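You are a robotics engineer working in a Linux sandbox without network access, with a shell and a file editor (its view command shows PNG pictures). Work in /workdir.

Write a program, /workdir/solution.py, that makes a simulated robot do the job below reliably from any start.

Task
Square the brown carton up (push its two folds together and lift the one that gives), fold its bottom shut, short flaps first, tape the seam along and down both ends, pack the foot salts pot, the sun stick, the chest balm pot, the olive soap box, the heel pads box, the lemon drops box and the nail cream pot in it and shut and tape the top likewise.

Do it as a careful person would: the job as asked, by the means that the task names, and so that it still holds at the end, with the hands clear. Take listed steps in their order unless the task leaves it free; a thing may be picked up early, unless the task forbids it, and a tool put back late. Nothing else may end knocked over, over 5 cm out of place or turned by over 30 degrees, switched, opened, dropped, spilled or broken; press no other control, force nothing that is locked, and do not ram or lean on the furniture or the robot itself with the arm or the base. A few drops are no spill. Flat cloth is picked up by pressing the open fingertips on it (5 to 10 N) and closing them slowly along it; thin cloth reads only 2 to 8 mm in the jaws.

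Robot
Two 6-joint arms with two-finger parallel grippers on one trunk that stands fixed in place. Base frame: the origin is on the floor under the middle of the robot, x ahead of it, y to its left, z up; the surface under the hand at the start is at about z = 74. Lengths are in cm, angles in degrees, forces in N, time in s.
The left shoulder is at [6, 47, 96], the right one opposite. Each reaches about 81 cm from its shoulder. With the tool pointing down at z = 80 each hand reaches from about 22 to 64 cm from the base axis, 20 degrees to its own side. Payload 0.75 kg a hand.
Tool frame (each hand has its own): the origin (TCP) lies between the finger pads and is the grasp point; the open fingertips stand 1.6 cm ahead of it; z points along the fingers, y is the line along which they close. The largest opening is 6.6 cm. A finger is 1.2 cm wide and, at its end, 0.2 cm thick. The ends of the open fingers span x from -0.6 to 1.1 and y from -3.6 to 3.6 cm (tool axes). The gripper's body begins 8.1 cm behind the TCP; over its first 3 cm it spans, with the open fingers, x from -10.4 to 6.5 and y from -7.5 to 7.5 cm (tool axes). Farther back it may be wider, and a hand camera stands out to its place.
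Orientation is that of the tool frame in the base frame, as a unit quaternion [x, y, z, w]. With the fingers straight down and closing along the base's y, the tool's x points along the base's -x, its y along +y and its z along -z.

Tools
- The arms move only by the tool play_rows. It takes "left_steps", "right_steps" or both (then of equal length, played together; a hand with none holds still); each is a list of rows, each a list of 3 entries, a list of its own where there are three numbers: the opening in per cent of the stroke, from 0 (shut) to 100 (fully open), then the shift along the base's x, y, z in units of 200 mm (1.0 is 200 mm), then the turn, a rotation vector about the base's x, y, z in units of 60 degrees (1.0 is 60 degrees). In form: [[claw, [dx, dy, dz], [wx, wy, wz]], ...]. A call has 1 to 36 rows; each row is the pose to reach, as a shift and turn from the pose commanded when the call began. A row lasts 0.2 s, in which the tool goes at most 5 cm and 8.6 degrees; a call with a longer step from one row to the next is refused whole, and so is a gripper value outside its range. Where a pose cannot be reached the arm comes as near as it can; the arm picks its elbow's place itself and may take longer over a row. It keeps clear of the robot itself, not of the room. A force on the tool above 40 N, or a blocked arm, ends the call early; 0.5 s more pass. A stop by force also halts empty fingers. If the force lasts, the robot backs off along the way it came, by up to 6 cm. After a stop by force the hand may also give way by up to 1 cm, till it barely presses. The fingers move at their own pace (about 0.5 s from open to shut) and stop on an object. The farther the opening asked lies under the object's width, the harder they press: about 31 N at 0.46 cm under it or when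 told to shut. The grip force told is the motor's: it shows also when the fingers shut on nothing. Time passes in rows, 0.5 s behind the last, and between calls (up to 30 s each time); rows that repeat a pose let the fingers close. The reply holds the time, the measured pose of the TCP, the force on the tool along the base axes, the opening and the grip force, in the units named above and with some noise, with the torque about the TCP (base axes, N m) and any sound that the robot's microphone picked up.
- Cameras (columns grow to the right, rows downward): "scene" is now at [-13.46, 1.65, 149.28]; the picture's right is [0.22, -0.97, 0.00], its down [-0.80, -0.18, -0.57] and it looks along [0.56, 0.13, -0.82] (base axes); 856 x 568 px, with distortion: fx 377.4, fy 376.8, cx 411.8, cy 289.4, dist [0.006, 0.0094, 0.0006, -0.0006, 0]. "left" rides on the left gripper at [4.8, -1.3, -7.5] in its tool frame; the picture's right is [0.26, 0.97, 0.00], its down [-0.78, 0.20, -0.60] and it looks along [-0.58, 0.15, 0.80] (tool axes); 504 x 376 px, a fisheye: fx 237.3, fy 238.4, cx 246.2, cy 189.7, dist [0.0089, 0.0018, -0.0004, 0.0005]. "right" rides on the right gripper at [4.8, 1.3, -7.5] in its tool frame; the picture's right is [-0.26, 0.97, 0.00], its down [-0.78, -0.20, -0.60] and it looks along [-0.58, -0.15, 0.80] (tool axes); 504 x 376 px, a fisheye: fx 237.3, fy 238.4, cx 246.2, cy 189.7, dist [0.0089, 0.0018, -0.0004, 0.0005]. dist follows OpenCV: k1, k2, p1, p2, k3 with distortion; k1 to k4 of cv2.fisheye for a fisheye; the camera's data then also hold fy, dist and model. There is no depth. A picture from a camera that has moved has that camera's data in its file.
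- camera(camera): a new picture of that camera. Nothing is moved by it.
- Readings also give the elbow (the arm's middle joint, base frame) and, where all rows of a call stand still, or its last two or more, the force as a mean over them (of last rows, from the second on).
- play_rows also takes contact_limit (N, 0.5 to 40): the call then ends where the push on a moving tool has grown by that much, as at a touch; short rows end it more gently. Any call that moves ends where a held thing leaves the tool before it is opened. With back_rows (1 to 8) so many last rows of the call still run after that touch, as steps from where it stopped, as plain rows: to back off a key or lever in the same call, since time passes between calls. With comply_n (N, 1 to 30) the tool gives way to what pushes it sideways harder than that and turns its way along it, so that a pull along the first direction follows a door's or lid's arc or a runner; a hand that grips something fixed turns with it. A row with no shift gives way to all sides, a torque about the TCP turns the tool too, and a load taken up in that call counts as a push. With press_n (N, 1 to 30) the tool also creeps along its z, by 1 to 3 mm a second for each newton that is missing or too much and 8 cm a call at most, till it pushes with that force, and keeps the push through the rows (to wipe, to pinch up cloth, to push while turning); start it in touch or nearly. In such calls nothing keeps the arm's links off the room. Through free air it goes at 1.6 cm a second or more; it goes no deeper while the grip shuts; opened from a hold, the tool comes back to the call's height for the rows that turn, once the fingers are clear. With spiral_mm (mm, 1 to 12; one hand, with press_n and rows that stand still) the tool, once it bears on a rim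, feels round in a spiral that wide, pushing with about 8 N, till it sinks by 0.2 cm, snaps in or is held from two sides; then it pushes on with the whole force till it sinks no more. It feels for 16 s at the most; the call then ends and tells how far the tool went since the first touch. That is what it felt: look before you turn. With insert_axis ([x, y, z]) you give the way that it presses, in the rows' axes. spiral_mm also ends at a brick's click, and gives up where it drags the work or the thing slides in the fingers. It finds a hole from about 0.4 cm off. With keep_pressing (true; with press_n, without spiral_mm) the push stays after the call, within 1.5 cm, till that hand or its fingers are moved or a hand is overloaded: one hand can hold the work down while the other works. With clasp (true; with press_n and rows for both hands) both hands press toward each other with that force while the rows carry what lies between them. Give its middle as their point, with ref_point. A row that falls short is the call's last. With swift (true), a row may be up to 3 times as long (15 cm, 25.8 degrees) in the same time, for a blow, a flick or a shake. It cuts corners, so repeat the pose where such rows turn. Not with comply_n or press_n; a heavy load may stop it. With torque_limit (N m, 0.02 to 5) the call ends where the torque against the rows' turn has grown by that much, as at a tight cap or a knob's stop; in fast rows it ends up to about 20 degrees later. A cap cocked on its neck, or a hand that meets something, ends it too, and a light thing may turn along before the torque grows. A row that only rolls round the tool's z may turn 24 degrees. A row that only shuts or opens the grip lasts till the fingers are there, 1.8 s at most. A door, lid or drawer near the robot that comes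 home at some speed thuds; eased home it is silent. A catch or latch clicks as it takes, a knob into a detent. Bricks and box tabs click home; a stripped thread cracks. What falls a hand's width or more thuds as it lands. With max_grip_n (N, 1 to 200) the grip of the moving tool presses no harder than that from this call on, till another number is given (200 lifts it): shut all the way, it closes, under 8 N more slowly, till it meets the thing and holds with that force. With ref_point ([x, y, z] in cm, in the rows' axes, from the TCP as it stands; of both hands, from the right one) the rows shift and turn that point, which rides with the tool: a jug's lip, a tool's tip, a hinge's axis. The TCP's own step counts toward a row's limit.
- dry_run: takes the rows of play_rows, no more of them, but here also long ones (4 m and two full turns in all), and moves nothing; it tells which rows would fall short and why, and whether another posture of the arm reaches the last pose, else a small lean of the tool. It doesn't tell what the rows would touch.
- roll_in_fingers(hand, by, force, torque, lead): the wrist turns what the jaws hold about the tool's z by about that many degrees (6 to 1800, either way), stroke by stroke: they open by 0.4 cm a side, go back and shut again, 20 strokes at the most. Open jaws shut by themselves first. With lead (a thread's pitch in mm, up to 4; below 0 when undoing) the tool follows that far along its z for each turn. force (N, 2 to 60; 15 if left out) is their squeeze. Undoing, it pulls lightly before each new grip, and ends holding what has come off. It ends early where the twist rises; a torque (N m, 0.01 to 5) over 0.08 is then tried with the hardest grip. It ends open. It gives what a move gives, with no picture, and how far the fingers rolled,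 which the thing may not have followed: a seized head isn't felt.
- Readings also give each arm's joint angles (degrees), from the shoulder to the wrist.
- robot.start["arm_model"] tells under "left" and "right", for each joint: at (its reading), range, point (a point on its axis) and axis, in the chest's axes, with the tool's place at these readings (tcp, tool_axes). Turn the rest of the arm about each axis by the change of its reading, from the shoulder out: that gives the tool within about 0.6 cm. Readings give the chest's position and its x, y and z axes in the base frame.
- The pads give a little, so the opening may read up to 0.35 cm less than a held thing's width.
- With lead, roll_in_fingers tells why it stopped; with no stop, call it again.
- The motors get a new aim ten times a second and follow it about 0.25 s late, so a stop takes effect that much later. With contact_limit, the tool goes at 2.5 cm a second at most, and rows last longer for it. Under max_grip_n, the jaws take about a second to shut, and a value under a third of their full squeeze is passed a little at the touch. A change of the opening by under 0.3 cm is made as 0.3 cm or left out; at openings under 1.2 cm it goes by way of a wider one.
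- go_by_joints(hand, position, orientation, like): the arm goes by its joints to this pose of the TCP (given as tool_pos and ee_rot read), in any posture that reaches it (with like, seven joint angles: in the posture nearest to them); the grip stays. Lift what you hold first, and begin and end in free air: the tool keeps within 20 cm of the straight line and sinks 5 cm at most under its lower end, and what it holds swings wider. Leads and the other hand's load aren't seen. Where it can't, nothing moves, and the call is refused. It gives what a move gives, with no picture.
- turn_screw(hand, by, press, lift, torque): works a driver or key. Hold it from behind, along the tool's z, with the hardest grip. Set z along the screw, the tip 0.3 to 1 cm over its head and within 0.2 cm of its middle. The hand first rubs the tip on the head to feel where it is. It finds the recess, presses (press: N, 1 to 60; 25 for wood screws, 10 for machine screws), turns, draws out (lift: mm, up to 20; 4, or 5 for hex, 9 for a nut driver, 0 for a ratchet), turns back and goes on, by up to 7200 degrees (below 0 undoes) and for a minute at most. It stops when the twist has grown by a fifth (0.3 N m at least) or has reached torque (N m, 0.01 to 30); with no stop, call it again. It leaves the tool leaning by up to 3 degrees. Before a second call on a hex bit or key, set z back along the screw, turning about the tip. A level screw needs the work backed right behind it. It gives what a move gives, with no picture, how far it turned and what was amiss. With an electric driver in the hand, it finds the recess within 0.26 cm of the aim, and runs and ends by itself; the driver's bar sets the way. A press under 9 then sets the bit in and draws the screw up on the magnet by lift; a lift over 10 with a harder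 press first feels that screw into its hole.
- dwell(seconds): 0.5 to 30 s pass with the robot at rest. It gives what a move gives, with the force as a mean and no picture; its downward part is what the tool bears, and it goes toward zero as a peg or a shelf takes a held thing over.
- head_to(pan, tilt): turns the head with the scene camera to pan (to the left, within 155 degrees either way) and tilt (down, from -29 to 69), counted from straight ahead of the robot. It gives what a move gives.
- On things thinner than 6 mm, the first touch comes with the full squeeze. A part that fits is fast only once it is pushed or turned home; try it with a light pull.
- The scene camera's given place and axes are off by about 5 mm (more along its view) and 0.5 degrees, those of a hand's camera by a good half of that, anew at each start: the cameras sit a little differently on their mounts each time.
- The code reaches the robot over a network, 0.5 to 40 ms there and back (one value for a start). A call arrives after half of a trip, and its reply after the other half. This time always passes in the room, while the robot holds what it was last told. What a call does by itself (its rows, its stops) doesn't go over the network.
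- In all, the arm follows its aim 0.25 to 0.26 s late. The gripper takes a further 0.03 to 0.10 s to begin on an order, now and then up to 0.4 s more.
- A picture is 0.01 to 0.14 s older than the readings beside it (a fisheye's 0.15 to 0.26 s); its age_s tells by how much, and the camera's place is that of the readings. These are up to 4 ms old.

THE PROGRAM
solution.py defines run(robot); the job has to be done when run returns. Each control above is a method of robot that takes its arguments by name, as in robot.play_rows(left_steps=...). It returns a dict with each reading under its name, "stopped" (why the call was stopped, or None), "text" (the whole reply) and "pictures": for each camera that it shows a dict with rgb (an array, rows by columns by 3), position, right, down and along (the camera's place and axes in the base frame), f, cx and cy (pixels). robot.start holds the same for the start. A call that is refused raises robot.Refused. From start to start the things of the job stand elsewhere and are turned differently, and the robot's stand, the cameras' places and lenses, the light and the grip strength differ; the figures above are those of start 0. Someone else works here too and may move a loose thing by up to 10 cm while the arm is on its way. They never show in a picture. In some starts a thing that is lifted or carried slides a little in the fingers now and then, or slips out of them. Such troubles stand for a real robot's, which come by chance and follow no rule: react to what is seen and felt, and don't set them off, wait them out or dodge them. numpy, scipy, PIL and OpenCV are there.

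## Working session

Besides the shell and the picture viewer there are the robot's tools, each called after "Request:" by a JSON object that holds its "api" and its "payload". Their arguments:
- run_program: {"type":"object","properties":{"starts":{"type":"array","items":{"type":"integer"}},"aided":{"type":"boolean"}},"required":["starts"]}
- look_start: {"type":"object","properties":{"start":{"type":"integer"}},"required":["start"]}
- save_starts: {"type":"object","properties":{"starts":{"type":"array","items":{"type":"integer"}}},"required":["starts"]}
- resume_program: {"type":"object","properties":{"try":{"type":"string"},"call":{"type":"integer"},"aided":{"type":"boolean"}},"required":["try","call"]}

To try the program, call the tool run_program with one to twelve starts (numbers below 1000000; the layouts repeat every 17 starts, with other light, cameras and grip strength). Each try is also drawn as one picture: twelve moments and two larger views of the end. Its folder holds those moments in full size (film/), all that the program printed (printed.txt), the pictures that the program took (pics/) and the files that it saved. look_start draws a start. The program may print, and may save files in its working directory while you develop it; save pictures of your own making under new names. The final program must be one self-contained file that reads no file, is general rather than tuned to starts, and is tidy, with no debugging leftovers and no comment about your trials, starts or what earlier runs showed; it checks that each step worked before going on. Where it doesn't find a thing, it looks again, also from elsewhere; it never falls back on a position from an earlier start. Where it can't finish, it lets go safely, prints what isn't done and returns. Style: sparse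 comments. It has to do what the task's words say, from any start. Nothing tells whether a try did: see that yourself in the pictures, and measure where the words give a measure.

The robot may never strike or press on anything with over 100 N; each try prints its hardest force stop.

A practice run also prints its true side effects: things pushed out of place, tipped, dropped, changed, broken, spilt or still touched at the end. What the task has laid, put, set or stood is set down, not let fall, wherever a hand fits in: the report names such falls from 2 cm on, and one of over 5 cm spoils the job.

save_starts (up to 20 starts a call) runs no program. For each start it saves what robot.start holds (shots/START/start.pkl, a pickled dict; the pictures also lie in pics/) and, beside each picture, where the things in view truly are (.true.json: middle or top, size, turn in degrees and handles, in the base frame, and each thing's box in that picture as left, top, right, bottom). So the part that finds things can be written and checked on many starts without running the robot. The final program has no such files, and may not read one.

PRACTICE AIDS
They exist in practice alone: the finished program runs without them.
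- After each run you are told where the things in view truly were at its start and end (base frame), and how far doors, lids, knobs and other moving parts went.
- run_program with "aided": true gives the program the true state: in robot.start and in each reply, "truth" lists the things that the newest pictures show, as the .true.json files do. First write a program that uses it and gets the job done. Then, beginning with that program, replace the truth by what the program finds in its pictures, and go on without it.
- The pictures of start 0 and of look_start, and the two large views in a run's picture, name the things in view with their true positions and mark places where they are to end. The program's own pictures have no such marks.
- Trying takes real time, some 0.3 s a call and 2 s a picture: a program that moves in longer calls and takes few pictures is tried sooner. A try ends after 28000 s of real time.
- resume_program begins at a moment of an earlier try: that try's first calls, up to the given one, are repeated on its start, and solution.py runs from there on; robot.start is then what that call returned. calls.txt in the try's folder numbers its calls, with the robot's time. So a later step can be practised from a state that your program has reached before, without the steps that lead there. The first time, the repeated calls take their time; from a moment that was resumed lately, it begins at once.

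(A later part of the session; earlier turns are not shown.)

```bash
cd /workdir && ls && wc -l src/*.py && cat src/i_fold.py
```

```text
L.py
c1.py
c10.py
c11.py
c12.py
c13.py
c14.py
c15.py
c16.py
c17.py
c18.py
c19.py
c2.py
c20.py
c21.py
c22.py
c23.py
c24.py
c25.py
c26.py
c27.py
c28.py
c29.py
c3.py
c30.py
c31.py
c32.py
c33.py
c34.py
c35.py
c36.py
c37.py
c38.py
c39.py
c4.py
c40.py
c41.py
c42.py
c43.py
c44.py
c45.py
c46.py
c47.py
c48.py
c49.py
c5.py
c50.py
c51.py
c52.py
c53.py
c54.py
c55.py
c56.py
c57.py
c58.py
c59.py
c6.py
c60.py
c7.py
c8.py
c9.py
cal62.pkl
cal62b.pkl
e.py
e2.py
e2_main.py
e_wall.py
ed.py
fake.py
flapset.pkl
hd.py
lg.sh
lib0.py
mk2.py
mk3.py
mont.py
old
p.py
pics
runs
shots
solution.py
src
start0
t1.py
tools.py
v
    92 src/a_geom.py
   175 src/b_space.py
   327 src/c_arm.py
    87 src/d_fit.py
   126 src/dev.py
   141 src/e_calib.py
   224 src/f_items.py
   156 src/f_shell.py
   161 src/g_bench.py
   224 src/h_goods.py
   352 src/i_fold.py
   223 src/j_tape.py
   100 src/k_turn.py
    52 src/l_pack.py
    46 src/m_job.py
  2486 total


# ---------------------------------------------------------------- squaring and folding

FOLD_A, FOLD_B, FOLD_C = 18.5, -3.5, -18.4
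WORK = {'bottom up': vec(35, -12.5, 44), 'upright': vec(41.3, -12, 43)}
ACROSS, HOLDING = ((-3.3, 5.2, 5.5), (-3.3, 5.2, 3.2)), (-2.8, 5, 1.1)
DOWN_ALREADY = 74
WATCH = {'left': Pose(vec(34, 21, 109), rz(-80) @ ry(-10) @ DOWN, STROKE), 'right': Pose(vec(40, -37, 109), rz(90) @ ry(-10) @ DOWN, STROKE)}


def flipped(way):
    return [pose._replace(R=pose.R @ rz(180)) for pose in way]


def pinch_way(pose, grip=4.5, back=8):
    pose = pose._replace(grip=grip)
    return [shifted(pose, -back * pose.R[:, 2]), pose]


def on_flap(flap, bend, lean=0, along=0, radius=5.2, grip=0, tilt=None):
    """Pinches a flap that is bent inward so far. Lean turns the hand in the flap's plane, tilt is its own bend."""
    F = rz(90 * (flap - LEFT))
    hinge = vec(along, (WIDE, LONG)[flap % 2], HINGES[flap] - HINGES[LEFT])
    return tip_at(F @ (hinge + rx(bend) @ (0, 0, radius)), F @ rx(bend if tilt is None else tilt) @ ry(lean) @ DOWN, grip)


def overbend(rest, goal):
    """How far a flap has to be bent, so that it springs back to a goal."""
    return rest + (goal - rest + 7.6) / .53


def twisting(flap, rest, goal, lean, tilt):
    """Pinches a flap with the hand tilted so much more, and bends it inward."""
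    def pinch(bend, tilt=None):
        return on_flap(flap, bend, lean, -.6 * sin(lean), tilt=tilt)

    peak = overbend(rest, goal)
    way = pinch_way(pinch(rest, rest + tilt), STROKE, 7) + [pinch(rest + tilt / 2, rest + tilt)]
    way += [pinch(bend) for bend in (*np.linspace(rest + max(tilt, 25), peak, 3), (goal + peak) / 2)]
    return way + pinch_way(pinch(goal + 6), 4, 9)[::-1]


def straddling(k, inward, up, roll=0, grip=STROKE, press=0, pitch=32):
    """One finger's tip over the short flap at end k, the other outside the near long flap."""
    span = -X * cos(roll) + vec(0, -k * sin(pitch), cos(pitch)) * sin(roll)
    R = frame((0, -k * cos(pitch), -sin(pitch)), -k * span)
    return tip_at(vec(-4, k * (LONG - inward), up) + span * (grip / 2 + .1), R, grip, (-press * Z, TIP * Z))


def latching_way(k, rest):
    """One finger folds the short flap and bears on the carton; the other rolls the long flap over it; both let go.

    A short flap that is down already lies under the long one, so the finger comes to it from the end."""
    def touch(bend, off=.6):
        return 5.6 * sin(bend) - off * cos(bend), 5.6 * cos(bend) + off * sin(bend), 0

    if rest > DOWN_ALREADY:
        fold = [(-6, 10, 45), *np.linspace((-4, 3.5, 45), (0, 1, 45), 5), *np.linspace((1, 1, 45), (3.4, .6, 45), 4)]
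    else:
        fold = [(-4, 10, 0), (-3, touch(rest, 2)[1], 0), *(touch(bend) for bend in np.linspace(rest, 105, 8))]
    roll = [(4.3 - 1.8 * t, -1.6 + 1.2 * t, 90 * t, min(STROKE, 9 - 4.8 * t), 12) for t in np.linspace(fold[0][2] / 90, 1, 7)]
    leave = [(2.5, -.4, 85, STROKE, 4), (0, .8, 85), (-4, 3.5, 80), (-6, 10, 60)]
    return [straddling(k, *step) for step in fold + roll + leave]


def poking(k, slant, out, radius, off):
    """Shut fingers from end k at the far (k = 1) or near long flap, when that is bent out so far; off counts inward."""
    pitch, heading = slant
    along = (np.interp(out, (-30, -5, 60), (2.5, -1.2, 0)) + .6 * max(0, radius - 7)) * (off > 0)
    point = (k * (WIDE + radius * sin(out) - off * cos(out)), k * along, .4 + radius * cos(out) + off * sin(out))
    return tip_at(point, rz(heading) @ frame((0, -k * cos(pitch), -sin(pitch)), k * X), 0)


def bending_out(rest, goal):
    """Steps for poking that leave a flap, which rests so far out, at a goal."""
    to = max(overbend(rest, goal), 2 * goal + 8)
    leave = [(.8 * to - 4, 5.5, .5), (goal + 8, 5.5, 1), (goal - 10, 6, 3), (goal - 20, 12, 3)]
    return [(rest, 10, 2.8), (rest, 5.5, 2.6), *((out, 5.5, .3) for out in np.linspace(rest, to, 11)), *leave]


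def bending_in(rest, goal):
    leave = [(goal - 15, 5.8, -1.2), (goal + 6, 6, -2), (goal + 6, 9, -2), (goal + 6, 11, -2)]
    return [(rest - 12, 12.5, -3), (rest, 7.2, -2.8), *((out, 5.8, -1.2) for out in np.linspace(rest, goal - 34, 11)), *leave]


def over_flaps(x, y, z, press=0):
    """Shut fingers that lie slantwise across the long flaps."""
    d = -vec(sin(50), cos(50), 0)
    return tip_at((x, y, z), frame(d * cos(19) - Z * sin(19), np.cross(d, Z)), 0, (-press * Z, TIP * Z))


def sweeping(rest):
    """Steps for over_flaps that push the far long flap in, close to where the right hand bears, crease it and pass over its edge."""
    arc = [(WIDE - 5.5 * sin(bend) + off * cos(bend), -4, .9 + 5.5 * cos(bend) + off * sin(bend))
           for bend, off in ((rest, 3), *((bend, .2) for bend in np.linspace(rest, max(rest, 50), 5)))]
    crease = [(1.5, -4, 4.6), (1.3, -4, 3), (1.6, -4, 1.2), (1.6, -4, 1.2)]
    return [(arc[0][0] + 3, 2, 12), *arc, *crease, (2.3, -4, 3.5), (2.5, -4, 6.5), (-.5, 0, 6.6), (-2.3, 4, 6.4)]


class Folder(Porter):
    def note_carton(self, carton):
        self.carton = carton
        self.body.things['carton'] = carton.block()

    def watch(self, *arms):
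        """Draws these hands back to where they overlook the carton; returns their views and the head's."""
        for arm in arms:
            self.body.travel(arm, WATCH[arm.side])
        return [self.look()] + [self.look(arm) for arm in arms]

    def see_carton(self, *arms):
        """Finds the carton near where it should be; looks again, and farther round, if it doesn't show well."""
        for within in (1, 2):
            views = self.watch(*arms or (self.left, self.right))
            carton, score = self.carton.found(views, within)  #D self.score = score
            if score > 22 * len(views):
                self.note_carton(carton)
                return views
        raise Failed('the carton is not to be made out')

    def both(self, way, **how):
        """Moves both hands; the way is a function of the arm."""
        return self.body.go(**{arm.side: way(arm) for arm in (self.left, self.right)}, **how)

    def follow(self, ways, part, **how):
        return self.body.go(**{side: way[part] for side, way in ways.items()}, **how)

    def roomiest(self, arm, ways, enough=1.2, touched=('carton',), spare=lambda way: np.inf):
        """The first of these ways that leaves the arm enough room, else the one that leaves most."""
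        blocks, best, most = self.body.obstacles(*touched), None, 0
        for way in ways:
            room_left = min(enough, spare(way))
            if room_left > most:
                room_left = min(room_left, self.leeway(arm, way, blocks, most))
            if room_left > most:
                best, most = way, room_left
        if best is None:
            raise Failed(f'the {arm.side} arm has no room at the {next(iter(touched))}')
        return best

    def beside(self, flap, way):
        """The room between a hand that works on this flap and the other flaps."""
        others = [block for i, block in enumerate(self.carton.blocks()[:4]) if i != flap]
        return min(gap(hand_balls(pose, pose.grip), others) for pose in filled(way))

    def approach(self, **ways):
        """Brings the hands to where their ways begin, from above if there is no plain route."""
        body = self.body
        for side, way in ways.items():
            try:
                body.travel(body.arms[side], way[0], way[1:])
            except Failed:
                body.travel(body.arms[side], shifted(way[0], 9 * Z), way)
                body.move(body.arms[side], way[0])
        body.settle(*(body.arms[side] for side in ways))

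    def open_out(self, fork):
        """Pushes the two folds together and swings the one that gives up and over."""
        body, F = self.body, rz(self.flat[2])

        def tips(k, y, z, inward=0, up=0):
            grip = .25 if k > 0 else fork
            point = F @ (0, y + k * .4 * (grip + .4), z + .3 * (grip + .4)) + (*self.flat[:2], BOARD)
            return tip_at(point, F @ rx(-36 * k) @ DOWN, grip, (F @ (0, -k * inward, up), TIP * Z))

        def swing(angle, inward=0, up=0):
            return tips(-1, FOLD_B - 15 * cos(angle), 15 * sin(angle), inward, up)

        edge = {1: FOLD_A, -1: FOLD_C}
        rise = ((8, 22, 10), (15, 17, 7), (25, 14, 4), (40, 10, 0), (55, 8, 0), (70, 7, 0), (85, 5, -5))
        over = [swing(angle, 0, -down) for angle, down in ((95, 20), (105, 17), (115, 14), (124, 12), (131, 11))]
        back = [swing(angle, 0, -7) for angle in (120, 110, 100)] + [swing(96)._replace(grip=3)]
        self.approach(left=[tips(1, FOLD_A + 2, 4), tips(1, FOLD_A, 0)], right=[tips(-1, FOLD_C - 2, 4), *(swing(*s) for s in rise), *over])
        self.both(lambda arm: tips(arm.sign, edge[arm.sign] + 1.8 * arm.sign, 0, 0, -9), speed=1.2)
        self.both(lambda arm: [tips(arm.sign, edge[arm.sign], 0, push, -9) for push in (3, 22)], speed=.4)
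        body.go(left=[tips(1, FOLD_A, 0, push, -9) for _, push, _ in rise], right=[swing(*step) for step in rise], speed=.7)
        body.go(left=tips(1, FOLD_A + 1, 0), right=over[0], speed=1)
        body.move(self.left, [tips(1, FOLD_A + 8, 4), tips(1, FOLD_A + 14, 22)])  #D self.dev('away')
        body.move(self.right, over[1:], speed=.5, hold=2)  #D self.dev('over')
        body.move(self.right, back, speed=1, hold=2)  #D self.dev('back')
        body.move(self.right, [shifted(back[-1], F @ (0, -y, z)) for y, z in ((2.5, 1), (4, 3.5), (10, 8))], speed=1)

    def square_up(self):
        for fork in (1.15, 1.4, .9, 1.15, 1.6):
            if self.carton:
                break
            self.park(self.left, self.right)
            self.note_flat(find_flat(self.look(), self.flat))
            self.open_out(fork)
            self.note_carton(Carton('lying', *(rz(self.flat[2]) @ (0, 5.5, 0))[:2] + self.flat[:2], self.flat[2], 4))
            try:
                self.see_carton()
            except Failed:
                self.carton = None
        if self.carton is None or abs(self.carton.skew) > 20:
            raise Failed('the carton does not open out')

    def carry(self, arm, flap, holds, goal):
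        """Takes the carton by a flap, in the best of these ways, and stands it at a goal."""
        start, ways = self.carton, []
        corners = (start.panels.reshape(-1, 3) - start.centre) @ start.R
        for hold, dip in holds:
            way = pinch_way(start.at(hold._replace(R=ry(dip) @ hold.R)))
            for t, clear in [(t, 2.5) for t in np.linspace(0, 1, 11)] + [(1, 1), (1, -.2)]:
                R = rz(start.yaw + (goal.yaw - start.yaw) * t) @ ry(-90 * (1 - t) * (start.stance == 'lying'))
                centre = vec(*start.place + (goal.place - start.place) * t, BOARD + clear - (corners @ R.T)[:, 2].min())
                way.append(Pose(centre + R @ (hold.p + HINGES[LEFT] * Z), R @ ry(dip * max(0, 1 - 3 * t)) @ hold.R, 0))
            ways.append(way)
        way = self.roomiest(arm, ways, spare=lambda way: self.beside(flap, way[:2]))
        self.approach(**{arm.side: way})
        self.body.move(arm, way[1], speed=1.5, options=FIRM)
        self.body.grip(arm, 0)  #D self.dev('pinch')
        held = .1 < arm.opening < .9
        if held:
            self.body.move(arm, way[2:-1], speed=1.6, spin=6)  #D self.dev('carried')
            self.body.move(arm, way[-1], speed=.5, hold=1)
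            self.note_carton(goal)
        self.body.grip(arm, 4)
        self.body.move(arm, pinch_way(arm.aim, 4, 9)[0], speed=2)
        return held

    def stand_up(self):
        skew = self.carton.skew
        holds = [on_flap(FAR, 0, lean, along + WIDE * sin(skew), 3.3) for lean, along in ((-30, 0), (-15, -2.5), (-45, 0), (-30, 2.5))]
        holds = [(hold, dip) for dip in (0, 8, 15, 22) for hold in holds + flipped(holds)]
        held = self.carton.stance != 'lying' or self.carry(self.left, FAR, holds, Carton('bottom up', *WORK['bottom up'], skew))
        self.see_carton()
        if not held:
            raise Failed('the hand missed the flap')

    def twist(self, flap, goal):
        """Pinches a flap and bends it inward: a push would tip the carton, or fold the tube flat. Says whether it gave."""
        body, carton = self.body, self.carton
        arm = self.left if flap == FAR else self.right
        ways = [twisting(flap, carton.flaps[flap], goal, lean, tilt) for tilt in (10, 20, 30) for lean in (0, -14, 14, -25, 25)]
        ways = [[carton.at(pose) for pose in each] for way in ways for each in (way, flipped(way))]
        way = self.roomiest(arm, ways, spare=lambda way: self.beside(flap, way) + .5)
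        self.approach(**{arm.side: way})
        body.move(arm, way[1], speed=2, options=FIRM)
        body.move(arm, way[2], hold=3)  #D self.dev('pinch')
        gave = body.move(arm, way[3], speed=1, spin=4) and arm.opening < .9  #D self.dev('begun')
        if gave:
            body.move(arm, way[4:6], speed=1, spin=4, hold=2)  #D self.dev('twist')
            body.move(arm, way[6:8], speed=1, spin=5, hold=2)
            self.note_carton(carton.with_flaps(np.where(np.arange(4) == flap, goal, carton.flaps)))
        body.move(arm, way[8:] if gave else way[1::-1], speed=2)
        self.see_carton()
        return gave

    def poke(self, bending, goals):
        """Bends both long flaps at once, so that the pushes cancel; the goals count outward."""
        carton, ways = self.carton, {}
        for arm, flap, goal in zip((self.left, self.right), (FAR, NEAR), goals):
            options = [[carton.at(poking(arm.sign, slant, *step)) for step in bending(-carton.flaps[flap], goal)]
                       for slant in ((55, -30), (45, -40), (50, -15), (60, 0), (40, -20))]
            ways[arm.side] = self.roomiest(arm, options + [flipped(way) for way in options])
        if min(gap_between(hand_balls(a, 0), hand_balls(b, 0)) for a, b in zip(*ways.values())) < .8:
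            raise Failed('the hands would meet between the long flaps')
        self.approach(**ways)
        self.follow(ways, slice(1, 2), speed=1.5)  #D self.dev('in')
        self.follow(ways, slice(2, -4), speed=.9, hold=2)  #D self.dev('bent')
        self.follow(ways, slice(-4, None), speed=1.5)
        self.note_carton(carton.with_flaps((-goals[0], carton.flaps[LEFT], -goals[1], carton.flaps[RIGHT])))
        self.see_carton()

    def set_long_flaps(self, goal, least, most):
        """Bends the long flaps to a goal, counted outward, unless they are between these angles."""
        for _ in range(6):
            out = -self.carton.flaps[[FAR, NEAR]]
            if out.min() < least:
                self.poke(bending_out, np.maximum(out, goal))
            elif out.max() <= most:
                return
            elif out.min() > goal + 20:
                self.poke(bending_in, (goal, goal))
            else:
                self.twist((FAR, NEAR)[out.argmax()], -goal)
        raise Failed('the long flaps do not stay where they are bent')

    def borne(self, *arms):
        """Whether these hands, which press down, have met something at the height that was meant."""
        return all(abs(arm.pose.p[2] - arm.aim.p[2] - .4) < 1.4 for arm in arms)

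    def hold_down(self, *steps, speed=1.2):
        return self.body.move(self.left, [self.carton.at(over_flaps(*step)) for step in steps], speed=speed)

    def press_shut(self):
        """Lowers the fingers that lie across the long flaps. Where an edge catches on them, they ease off and slide."""
        for slide in (None, -1.2, .8):
            if slide:
                self.hold_down((HOLDING[0] + slide, HOLDING[1], 4.2), (HOLDING[0] + slide, HOLDING[1], 1.6))
            lowered = self.hold_down(HOLDING, speed=1) and self.hold_down((*HOLDING, 8))  #D self.dev('lowered')
            if lowered and self.borne(self.left) and self.hold_down((*HOLDING, 20)):
                self.note_carton(self.carton.with_flaps((90,) * 4))  #D self.dev('down')
                return True
        return False

    def latching_ways(self):
        ways = {}
        for arm, flap in ((self.left, LEFT), (self.right, RIGHT)):
            way = [self.carton.at(pose) for pose in latching_way(arm.sign, self.carton.flaps[flap])]
            ways[arm.side] = self.roomiest(arm, (way, flipped(way)))
        return ways

    def fold_flaps(self):
        """Folds the short flaps and the near long one; the right hand keeps them so till the left has brought the far one."""
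        body, carton, ways = self.body, self.carton, self.latching_ways()
        self.approach(**ways)
        if not (self.follow(ways, slice(1, 11), speed=1, hold=1) and self.borne(self.left, self.right)):
            self.follow(ways, slice(9, None, -1), speed=1.2)
            return False
        #D self.dev('arc')
        self.follow(ways, slice(11, 17), speed=1, spin=6, hold=1)  #D self.dev('roll')
        body.move(self.left, ways['left'][17:], speed=1.2)  #D self.dev('left out')
        self.note_carton(carton.with_flaps((carton.flaps[FAR], 88, 66, 95)))
        self.see_carton(self.left)
        latched = self.carton.flaps[NEAR] > 35
        if latched:
            sweep = sweeping(self.carton.flaps[FAR])
            self.approach(left=[self.carton.at(over_flaps(*step)) for step in sweep])
            self.hold_down(*sweep[1:-4])  #D self.dev('creased')
            self.hold_down(*sweep[-4:])  #D self.dev('swept')
            self.note_carton(self.carton.with_flaps((52, 88, 62, 95)).fitted([self.look(), self.look(self.left)], (2, 2, 6, 2, 6, 0, 6, 0))[0])  #D print('refit', fm(self.carton.numbers))
            latched = self.hold_down(*ACROSS)  #D self.dev('across')
        body.move(self.right, ways['right'][17:], speed=1.2)  #D self.dev('right out')
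        return latched and self.press_shut()

    def lift_off(self):
        """Draws the left hand away, if it lies on the long flaps."""
        x, y, z = (self.left.tip - self.carton.top) @ self.carton.R
        if math.hypot(x, y, z) < 9:
            self.hold_down((x, y, z + .5), (x + 1.5, y, max(z, 1) + 3), (14, 4, 12))

    def reopened(self):
        """Lets go of flaps that are not fast, and sees how they have sprung back."""
        self.lift_off()
        self.note_carton(self.carton.with_flaps((20, 45, 20, 45)))
        self.see_carton()

    def make_ready_to_fold(self):
        """Gets the long flaps out of the short ones' way, and braces the open tube by creasing those."""
        self.put_in_place(3)
        if self.carton.flaps[[LEFT, RIGHT]].min() > DOWN_ALREADY and self.carton.flaps[[FAR, NEAR]].max() > 12:
            return
        self.set_long_flaps(4, -1.7 if self.carton.flaps[[LEFT, RIGHT]].min() < 12 else -15, 14)
        for flap in (LEFT, RIGHT) * 3 * (self.carton.stance == 'bottom up'):
            if self.carton.flaps[flap] < 12 and not self.twist(flap, 22):
                self.set_long_flaps(7, 3, 14)
        if self.carton.stance == 'bottom up' and self.carton.flaps[[LEFT, RIGHT]].min() < 12:
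            raise Failed('the short flaps do not bend')
        self.put_in_place()
```

```bash
cd /workdir && cat src/a_geom.py src/c_arm.py
```

```text
"""Squares up, folds, tapes, packs and seals a carton with two soft arms. Units: cm, degrees, N."""
import contextlib
import copy
import functools
import itertools
import math
import re
import time
from collections import namedtuple

import cv2
import numpy as np
from scipy.optimize import least_squares
from scipy.spatial.distance import cdist
from scipy.spatial.transform import Rotation

SIDE = {'left': 1, 'right': -1}
X, Y, Z = np.eye(3)
Pose = namedtuple('Pose', 'p R grip push', defaults=(None, None))


class Failed(Exception):
    pass


# ---------------------------------------------------------------- geometry

def vec(*a):
    return np.array(a, float)


def unit(v):
    return np.asarray(v, float) / np.linalg.norm(v)


def sin(a):
    return np.sin(np.radians(a))


def cos(a):
    return np.cos(np.radians(a))


def atan(y, x):
    return np.degrees(np.arctan2(y, x))


def wrap(a, period=360):
    return (a + period / 2) % period - period / 2


def turn(rotvec):
    return Rotation.from_rotvec(np.radians(rotvec)).as_matrix()


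def turn_of(R):
    return np.degrees(Rotation.from_matrix(R).as_rotvec())


def rx(a):
    c, s = math.cos(math.radians(a)), math.sin(math.radians(a))
    return np.array([[1, 0, 0], [0, c, -s], [0, s, c]])


def ry(a):
    c, s = math.cos(math.radians(a)), math.sin(math.radians(a))
    return np.array([[c, 0, s], [0, 1, 0], [-s, 0, c]])


def rz(a):
    c, s = math.cos(math.radians(a)), math.sin(math.radians(a))
    return np.array([[c, -s, 0], [s, c, 0], [0, 0, 1]])


def frame(z, y):
    z = unit(z)
    y = unit(y - z * (y @ z))
    return np.column_stack([np.cross(y, z), y, z])


DOWN = frame(-Z, Y)
TIP = 1.6


def tip_at(point, R, grip=None, push=None):
    return Pose(np.asarray(point, float) - TIP * R[:, 2], R, grip, push)


def shifted(pose, by):
    return pose._replace(p=pose.p + by)




# ---------------------------------------------------------------- arms

LOW = vec(-175, -104, 14, -175, -105, -175)
HIGH = vec(175, 70, 178, 175, 126, 175)
FRICTION = vec(.13, .66, .38, .15, .18, .2)
STIFFNESS = np.radians(vec(80, 220, 220, 55, 125, 9))
STROKE = 6.59
SPEED, SPIN = 3.5, 7.5
STRAIGHT_WRIST = 9
PICTURE_AGE = .3


def forward(side, q):
    """Tool position, tool axes and the six joints' axes and places."""
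    k = -SIDE[side]
    R0 = rz(k * q[0])
    R1 = R0 @ ry(q[1])
    R2 = R1 @ ry(q[2])
    R3 = R2 @ rz(k * q[3])
    R5 = R3 @ ry(q[4]) @ rz(k * q[5])
    shoulder = vec(6, -47 * k, 96)
    elbow = shoulder + R1 @ (5.955, 0, 30)
    wrist = elbow + 30 * R2[:, 2]
    axes = np.array([k * Z, R0[:, 1], R0[:, 1], k * R2[:, 2], R3[:, 1], k * R5[:, 2]])
    return wrist + 20 * R5[:, 2], R5, axes, np.array([shoulder, shoulder, elbow, wrist, wrist, wrist])


def inverse(side, p, R):
    """The joint angles that reach a pose, with the wrist bent either way."""
    w = p - 20 * R[:, 2] - vec(6, 47 * SIDE[side], 96)
    upper, fore = 30.585, 30.0
    c = (w @ w - upper ** 2 - fore ** 2) / (2 * upper * fore)
    if c > 1:
        return []
    bend = math.degrees(math.acos(max(-1, c)))
    q0 = atan(w[1], w[0])
    q1 = atan(math.hypot(w[0], w[1]), w[2]) - atan(fore * sin(bend), upper + fore * cos(bend)) - 11.22
    q2 = bend + 11.22
    M = (rz(q0) @ ry(q1 + q2)).T @ R
    q3, q4, q5 = atan(M[1, 2], M[0, 2]), atan(math.hypot(M[0, 2], M[1, 2]), M[2, 2]), atan(M[2, 1], -M[2, 0])
    k = -SIDE[side]
    return [vec(k * q0, q1, q2, k * q3 + flip, sign * q4, k * q5 + flip) for sign, flip in ((1, 0), (-1, 180))]


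def room(q):
    return min((q - LOW).min(), (HIGH - q).min())


def between(a, b, t):
    push = None
    if a.push is not None or b.push is not None:
        f0, f1 = (np.zeros(3) if e.push is None else e.push[0] for e in (a, b))
        push = f0 + (f1 - f0) * t, (b.push or a.push)[1]
    return Pose(a.p + (b.p - a.p) * t, turn(turn_of(b.R @ a.R.T) * t) @ a.R, b.grip, push)


def pushing(pose):
    return 0 if pose.push is None else np.linalg.norm(pose.push[0])


def steps_between(a, b, speed=SPEED, spin=SPIN):
    return max(1, math.ceil(max(np.linalg.norm(b.p - a.p) / speed, np.linalg.norm(turn_of(b.R @ a.R.T)) / spin) - 1e-6))


def filled(way):
    return [between(a, b, t) for a, b in zip(way, way[1:]) for t in np.linspace(0, 1, steps_between(a, b) + 1)[1:]]


class Arm:
    """One arm. Poses are true ones; commands lead them by the sag, friction and push that the soft joints need."""

    def __init__(self, side, reading):
        self.side, self.sign = side, SIDE[side]
        self.offset, self.mount, self.bias = np.zeros((3, 6))
        self.empty()
        self.read(reading)
        self.grip = self.opening
        self.restart()

    def empty(self):
        self.load, self.span, self.holds = None, 0, np.zeros((0, 4))

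    def read(self, reading):
        self.joints = np.delete(vec(*reading[self.side + '_joint angles']), 2)
        self.opening = reading[self.side + '_opening']

    def restart(self):
        self.sent = Pose(*forward(self.side, self.joints - self.sag(self.joints))[:2])
        self.q, self.aim, self.slip, self.adrift = self.joints, self.pose, np.zeros(6), True

    def pose_at(self, q):
        return Pose(*forward(self.side, q + self.offset)[:2])

    @property
    def pose(self):
        return self.pose_at(self.joints)

    @property
    def tip(self):
        return self.pose.p + TIP * self.pose.R[:, 2]

    def postures(self, pose, least=0):
        return [q for q in (wrap(q - self.offset) for q in inverse(self.side, pose.p, pose.R)) if room(q) > least]

    def posture(self, pose, near, least=0):
        return min(self.postures(pose, least), key=lambda q: np.abs(q - near).max(), default=None)

    def follow(self, q, way):
        """The postures along poses that come after q, and how far they stay from the joints' ends and from a flip."""
        postures, least = [q], room(q)
        for pose in filled([self.pose_at(q), *way]):
            following = self.posture(pose, q, -180)
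            if following is None or following[4] * q[4] < 0:
                return postures, -99
            least, q = min(least, room(following), 45 - np.abs(following - q).max()), following
            postures.append(q)
        return postures, least

    def balls(self, q, grip=None):
        p, R, _, places = forward(self.side, q + self.offset)
        forearm = np.column_stack([places[2] + np.outer(np.arange(7) / 7, places[3] - places[2]), [5.3] + [3.8] * 6])
        pose = Pose(p, R)
        return np.vstack([hand_balls(pose, max(self.span, self.grip if grip is None else grip)), forearm, carried(self.holds, pose)])

    def eye(self, view, joints, errors=None):
        """Where the hand's camera truly was for a view."""
        offset, mount = (self.offset, self.mount) if errors is None else (errors[:6], errors[6:])
        (p0, R0), (p, R) = forward(self.side, joints)[:2], forward(self.side, joints + offset)[:2]
        return p + R @ (R0.T @ (view.p - p0) + mount[:3]), R @ turn(mount[3:]) @ R0.T @ view.R

    def give(self, q, force, point):
        """How far the joints yield to a force on a point of the tool."""
        p, R, axes, places = forward(self.side, q + self.offset)
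        return np.cross(axes, p + R @ point - places) @ force / 100 / STIFFNESS

    def sag(self, q):
        sag = self.bias + vec(0, .026 * (q[1] - 8), .25, 0, 0, 0)
        return sag if self.load is None else sag + self.give(q, -self.load[0] * Z, self.load[1])

    def command(self, pose):
        q = self.posture(pose, self.q, -3)
        self.slip = np.clip(self.slip + (q - self.q) / .25, -1, 1)
        self.q, self.aim = q, pose
        if pose.grip is not None:
            self.grip = pose.grip
        lead = FRICTION * self.slip - self.sag(q)
        if pose.push is not None:
            lead += self.give(q, *pose.push)
        return Pose(*forward(self.side, q + lead)[:2], self.grip)

    def learn(self):
        """In free air: takes the error that is left into the bias, and returns it in cm."""
        error = self.joints - self.q
        if np.abs(error).max() < 6:
            self.bias = self.bias + error
            self.slip = np.where(np.abs(error) > .15, -np.sign(error), self.slip)
        return np.linalg.norm(self.pose.p - self.aim.p)


class Body:
    def __init__(self, robot):
        self.robot = robot
        self.arms = {side: Arm(side, robot.start) for side in SIDE}
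        self.left, self.right = self.arms['left'], self.arms['right']
        self.head = np.zeros(6)
        self.furniture = furniture(0)
        self.things, self.wood = {}, {}
        self.sounds = []

    def other(self, arm):
        return self.right if arm is self.left else self.left

    def obstacles(self, *but):
        return self.furniture + [block for name, block in self.things.items() if name not in but]

    def take(self, reply):
        for arm in self.arms.values():
            arm.read(reply)
            if reply['stopped']:
                arm.restart()
        self.sounds += str(reply.get('heard') or '').replace(',', ' ').split()
        return not reply['stopped']

    def go(self, speed=SPEED, spin=SPIN, hold=0, options=None, **ways):
        """Moves straight through poses, given for left, right or both. Ways of equal length keep step."""
        ways = {s: [self.arms[s].aim] + ([w] if isinstance(w, Pose) else list(w)) for s, w in ways.items()}
        counts = {s: [max(steps_between(a, b, speed, spin), math.ceil((pushing(b) - pushing(a)) / 3))
                      for a, b in zip(w, w[1:])] for s, w in ways.items()}
        if len({len(w) for w in ways.values()}) == 1:
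            counts = dict.fromkeys(ways, np.max(list(counts.values()), 0))
        poses = {s: [between(a, b, (i + 1) / n) if i + 1 < n else b for a, b, n in zip(w, w[1:], counts[s]) for i in range(n)]
                 for s, w in ways.items()}
        for s, way in poses.items():
            for pose in way:
                if not self.arms[s].postures(pose, -3):
                    raise Failed(f'the {s} arm does not reach {pose.p.round()}')
        last = {s: self.arms[s].sent for s in ways}
        rows = []
        for i in range(max(map(len, poses.values())) + hold):
            now = {s: self.arms[s].command(w[min(i, len(w) - 1)]) for s, w in poses.items()}
            n = max(steps_between(last[s], now[s], 4.9, 8.4) for s in now)
            rows += [{s: between(last[s], now[s], (j + 1) / n) for s in now} for j in range(n)]
            last = now
        return all(self.play(rows[i:i + 36], options or {}) for i in range(0, len(rows), 36))

    def move(self, arm, way, **how):
        return self.go(**{arm.side: way}, **how)

    def grip(self, arm, opening, options=None):
        """Moves the fingers only, and waits till they are there."""
        arm.grip, arm.aim = opening, arm.aim._replace(grip=opening)
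        self.play([{arm.side: arm.sent._replace(grip=opening)}] * 2, options or {})

    def play(self, rows, options):
        steps = {}
        for side in rows[0]:
            sent = self.arms[side].sent
            steps[side + '_steps'] = [[float(np.clip(100 * r[side].grip / STROKE, 0, 100)),
                                       ((r[side].p - sent.p) / 20).tolist(),
                                       (turn_of(r[side].R @ sent.R.T) / 60).tolist()] for r in rows]
        try:
            reply = self.robot.play_rows(**steps, **options)
        except self.robot.Refused as refusal:
            for side in rows[0]:
                self.arms[side].restart()
            raise Failed(f'a move was refused ({refusal})') from refusal
        if not self.take(reply):
            return False
        short = [int(row) for key in reply if 'out of reach' in key for row in re.findall(r'\d+', str(reply[key]))[:1]]
        for side, row in rows[min(short, default=len(rows)) - 1].items():
            if short:
                self.arms[side].restart()
            self.arms[side].sent = row
        return not short

    def settle(self, *arms, within=.2):
        for _ in range(2):
            off = [arm for arm in arms if arm.learn() > within]
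            if not off:
                break
            self.go(**{arm.side: arm.aim for arm in off})

    def hop(self, arm, q):
        """A short move by the joints: it crosses the straight wrist, and makes the commanded pose known again."""
        p, R = forward(arm.side, q)[:2]
        try:
            done = self.take(self.robot.go_by_joints(hand=arm.side, position=p.tolist(), like=np.insert(q, 2, 0).tolist(),
                                                     orientation=Rotation.from_matrix(R).as_quat().tolist()))
        except self.robot.Refused:
            return False
        if done:
            arm.sent, arm.q, arm.aim, arm.bias, arm.adrift = Pose(p, R), q, arm.pose_at(q), np.zeros(6), False
        return done

    def fit_postures(self, arm, pose, ahead):
        """The postures at a pose that suit the poses ahead, the best first."""
        walls, options = self.furniture[-4:], []
        for q in arm.postures(pose):
            postures, least = arm.follow(q, ahead)
            if least > 0 and min(gap(arm.balls(posture), walls) for posture in postures[::2]) > .5:
                options.append((np.abs(q - arm.q).max() / 40 + 2 * (q[4] * arm.q[4] < 0) - min(least, 15), q))
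        return [q for _, q in sorted(options, key=lambda option: option[0])]

    def stops_to(self, arm, goal, grip, wary):
        blocks, other = self.obstacles(), self.other(arm).balls(self.other(arm).q)

        def clearance(q):
            balls = arm.balls(q, grip)
            return min(gap(balls, blocks), gap_between(balls, other) - 1)

        ends = [(q, clearance(q) - .3) for q in (arm.q, goal)]

        def free(q):
            most, pace = (10, 3) if wary and abs(q[4]) < STRAIGHT_WRIST else (3, 15 if wary else 40)
            need = min(most, *(least + np.abs(q - end).max() / pace for end, least in ends))
            return room(q) > min(2, room(arm.q), room(goal)) - .1 and clearance(q) > need

        def rising(q):
            raised = [arm.posture(shifted(arm.pose_at(q), up * Z), q) for up in (8, 16)]
            return [via for via in raised if via is not None] + [vec(q0, -20, 80, *q[3:]) for q0 in (q[0], 15)]

        return route(free, arm.q, goal, rising(arm.q) + rising(goal)[::-1])

    def travel(self, arm, pose, ahead=()):
        """Goes to a pose round everything that is known."""
        grip = arm.grip if pose.grip is None else pose.grip
        for wary, goal in itertools.product((True, False), self.fit_postures(arm, pose, ahead)):
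            if np.abs(goal - arm.q).max() < .5 and grip == arm.grip:
                return
            stops = self.stops_to(arm, goal, grip, wary)
            if stops:
                break
        else:
            raise Failed(f'the {arm.side} arm finds no way to {pose.p.round()}')
        way = [a + (b - a) * t for a, b in zip([arm.q] + stops, stops)
               for t in np.linspace(0, 1, math.ceil(np.abs(b - a).max() / 1.5) + 1)[1:]] or [goal]
        if np.abs(goal - arm.q).max() > 30:
            arm.bias = np.zeros(6)
        if not self.along(arm, way, grip):
            raise Failed(f'the {arm.side} arm was stopped on its way')
        if arm.adrift:
            self.hop(arm, goal)
        self.move(arm, pose)

    def along(self, arm, way, grip):
        poses, last = [], arm.q
        for q, following in zip(way, way[1:] + [None]):
            if following is not None and abs(q[4]) < STRAIGHT_WRIST:
                continue
            pose = arm.pose_at(q)._replace(grip=grip)
            if q[4] * last[4] < 0 or np.abs(q - last).max() > 14:
                if (poses and not self.move(arm, poses)) or not self.hop(arm, q):
                    return False
                poses, last = [], q
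            elif following is None or abs(following[4]) < STRAIGHT_WRIST or np.abs(following - last).max() > 12 or \
                    steps_between(arm.pose_at(last), arm.pose_at(following), 4.4, 8) > 1:
                poses, last = poses + [pose], q
        return not poses or self.move(arm, poses, speed=4.5, spin=8.1)

    def look(self, arm=None):
        camera = arm.side if arm else 'scene'
        time.sleep(PICTURE_AGE)
        view = View(self.robot.camera(camera=camera)['pictures'][camera], self.wood.get(camera))
        view.p, view.R = arm.eye(view, arm.joints) if arm else view.nudged(self.head)
        return view
```

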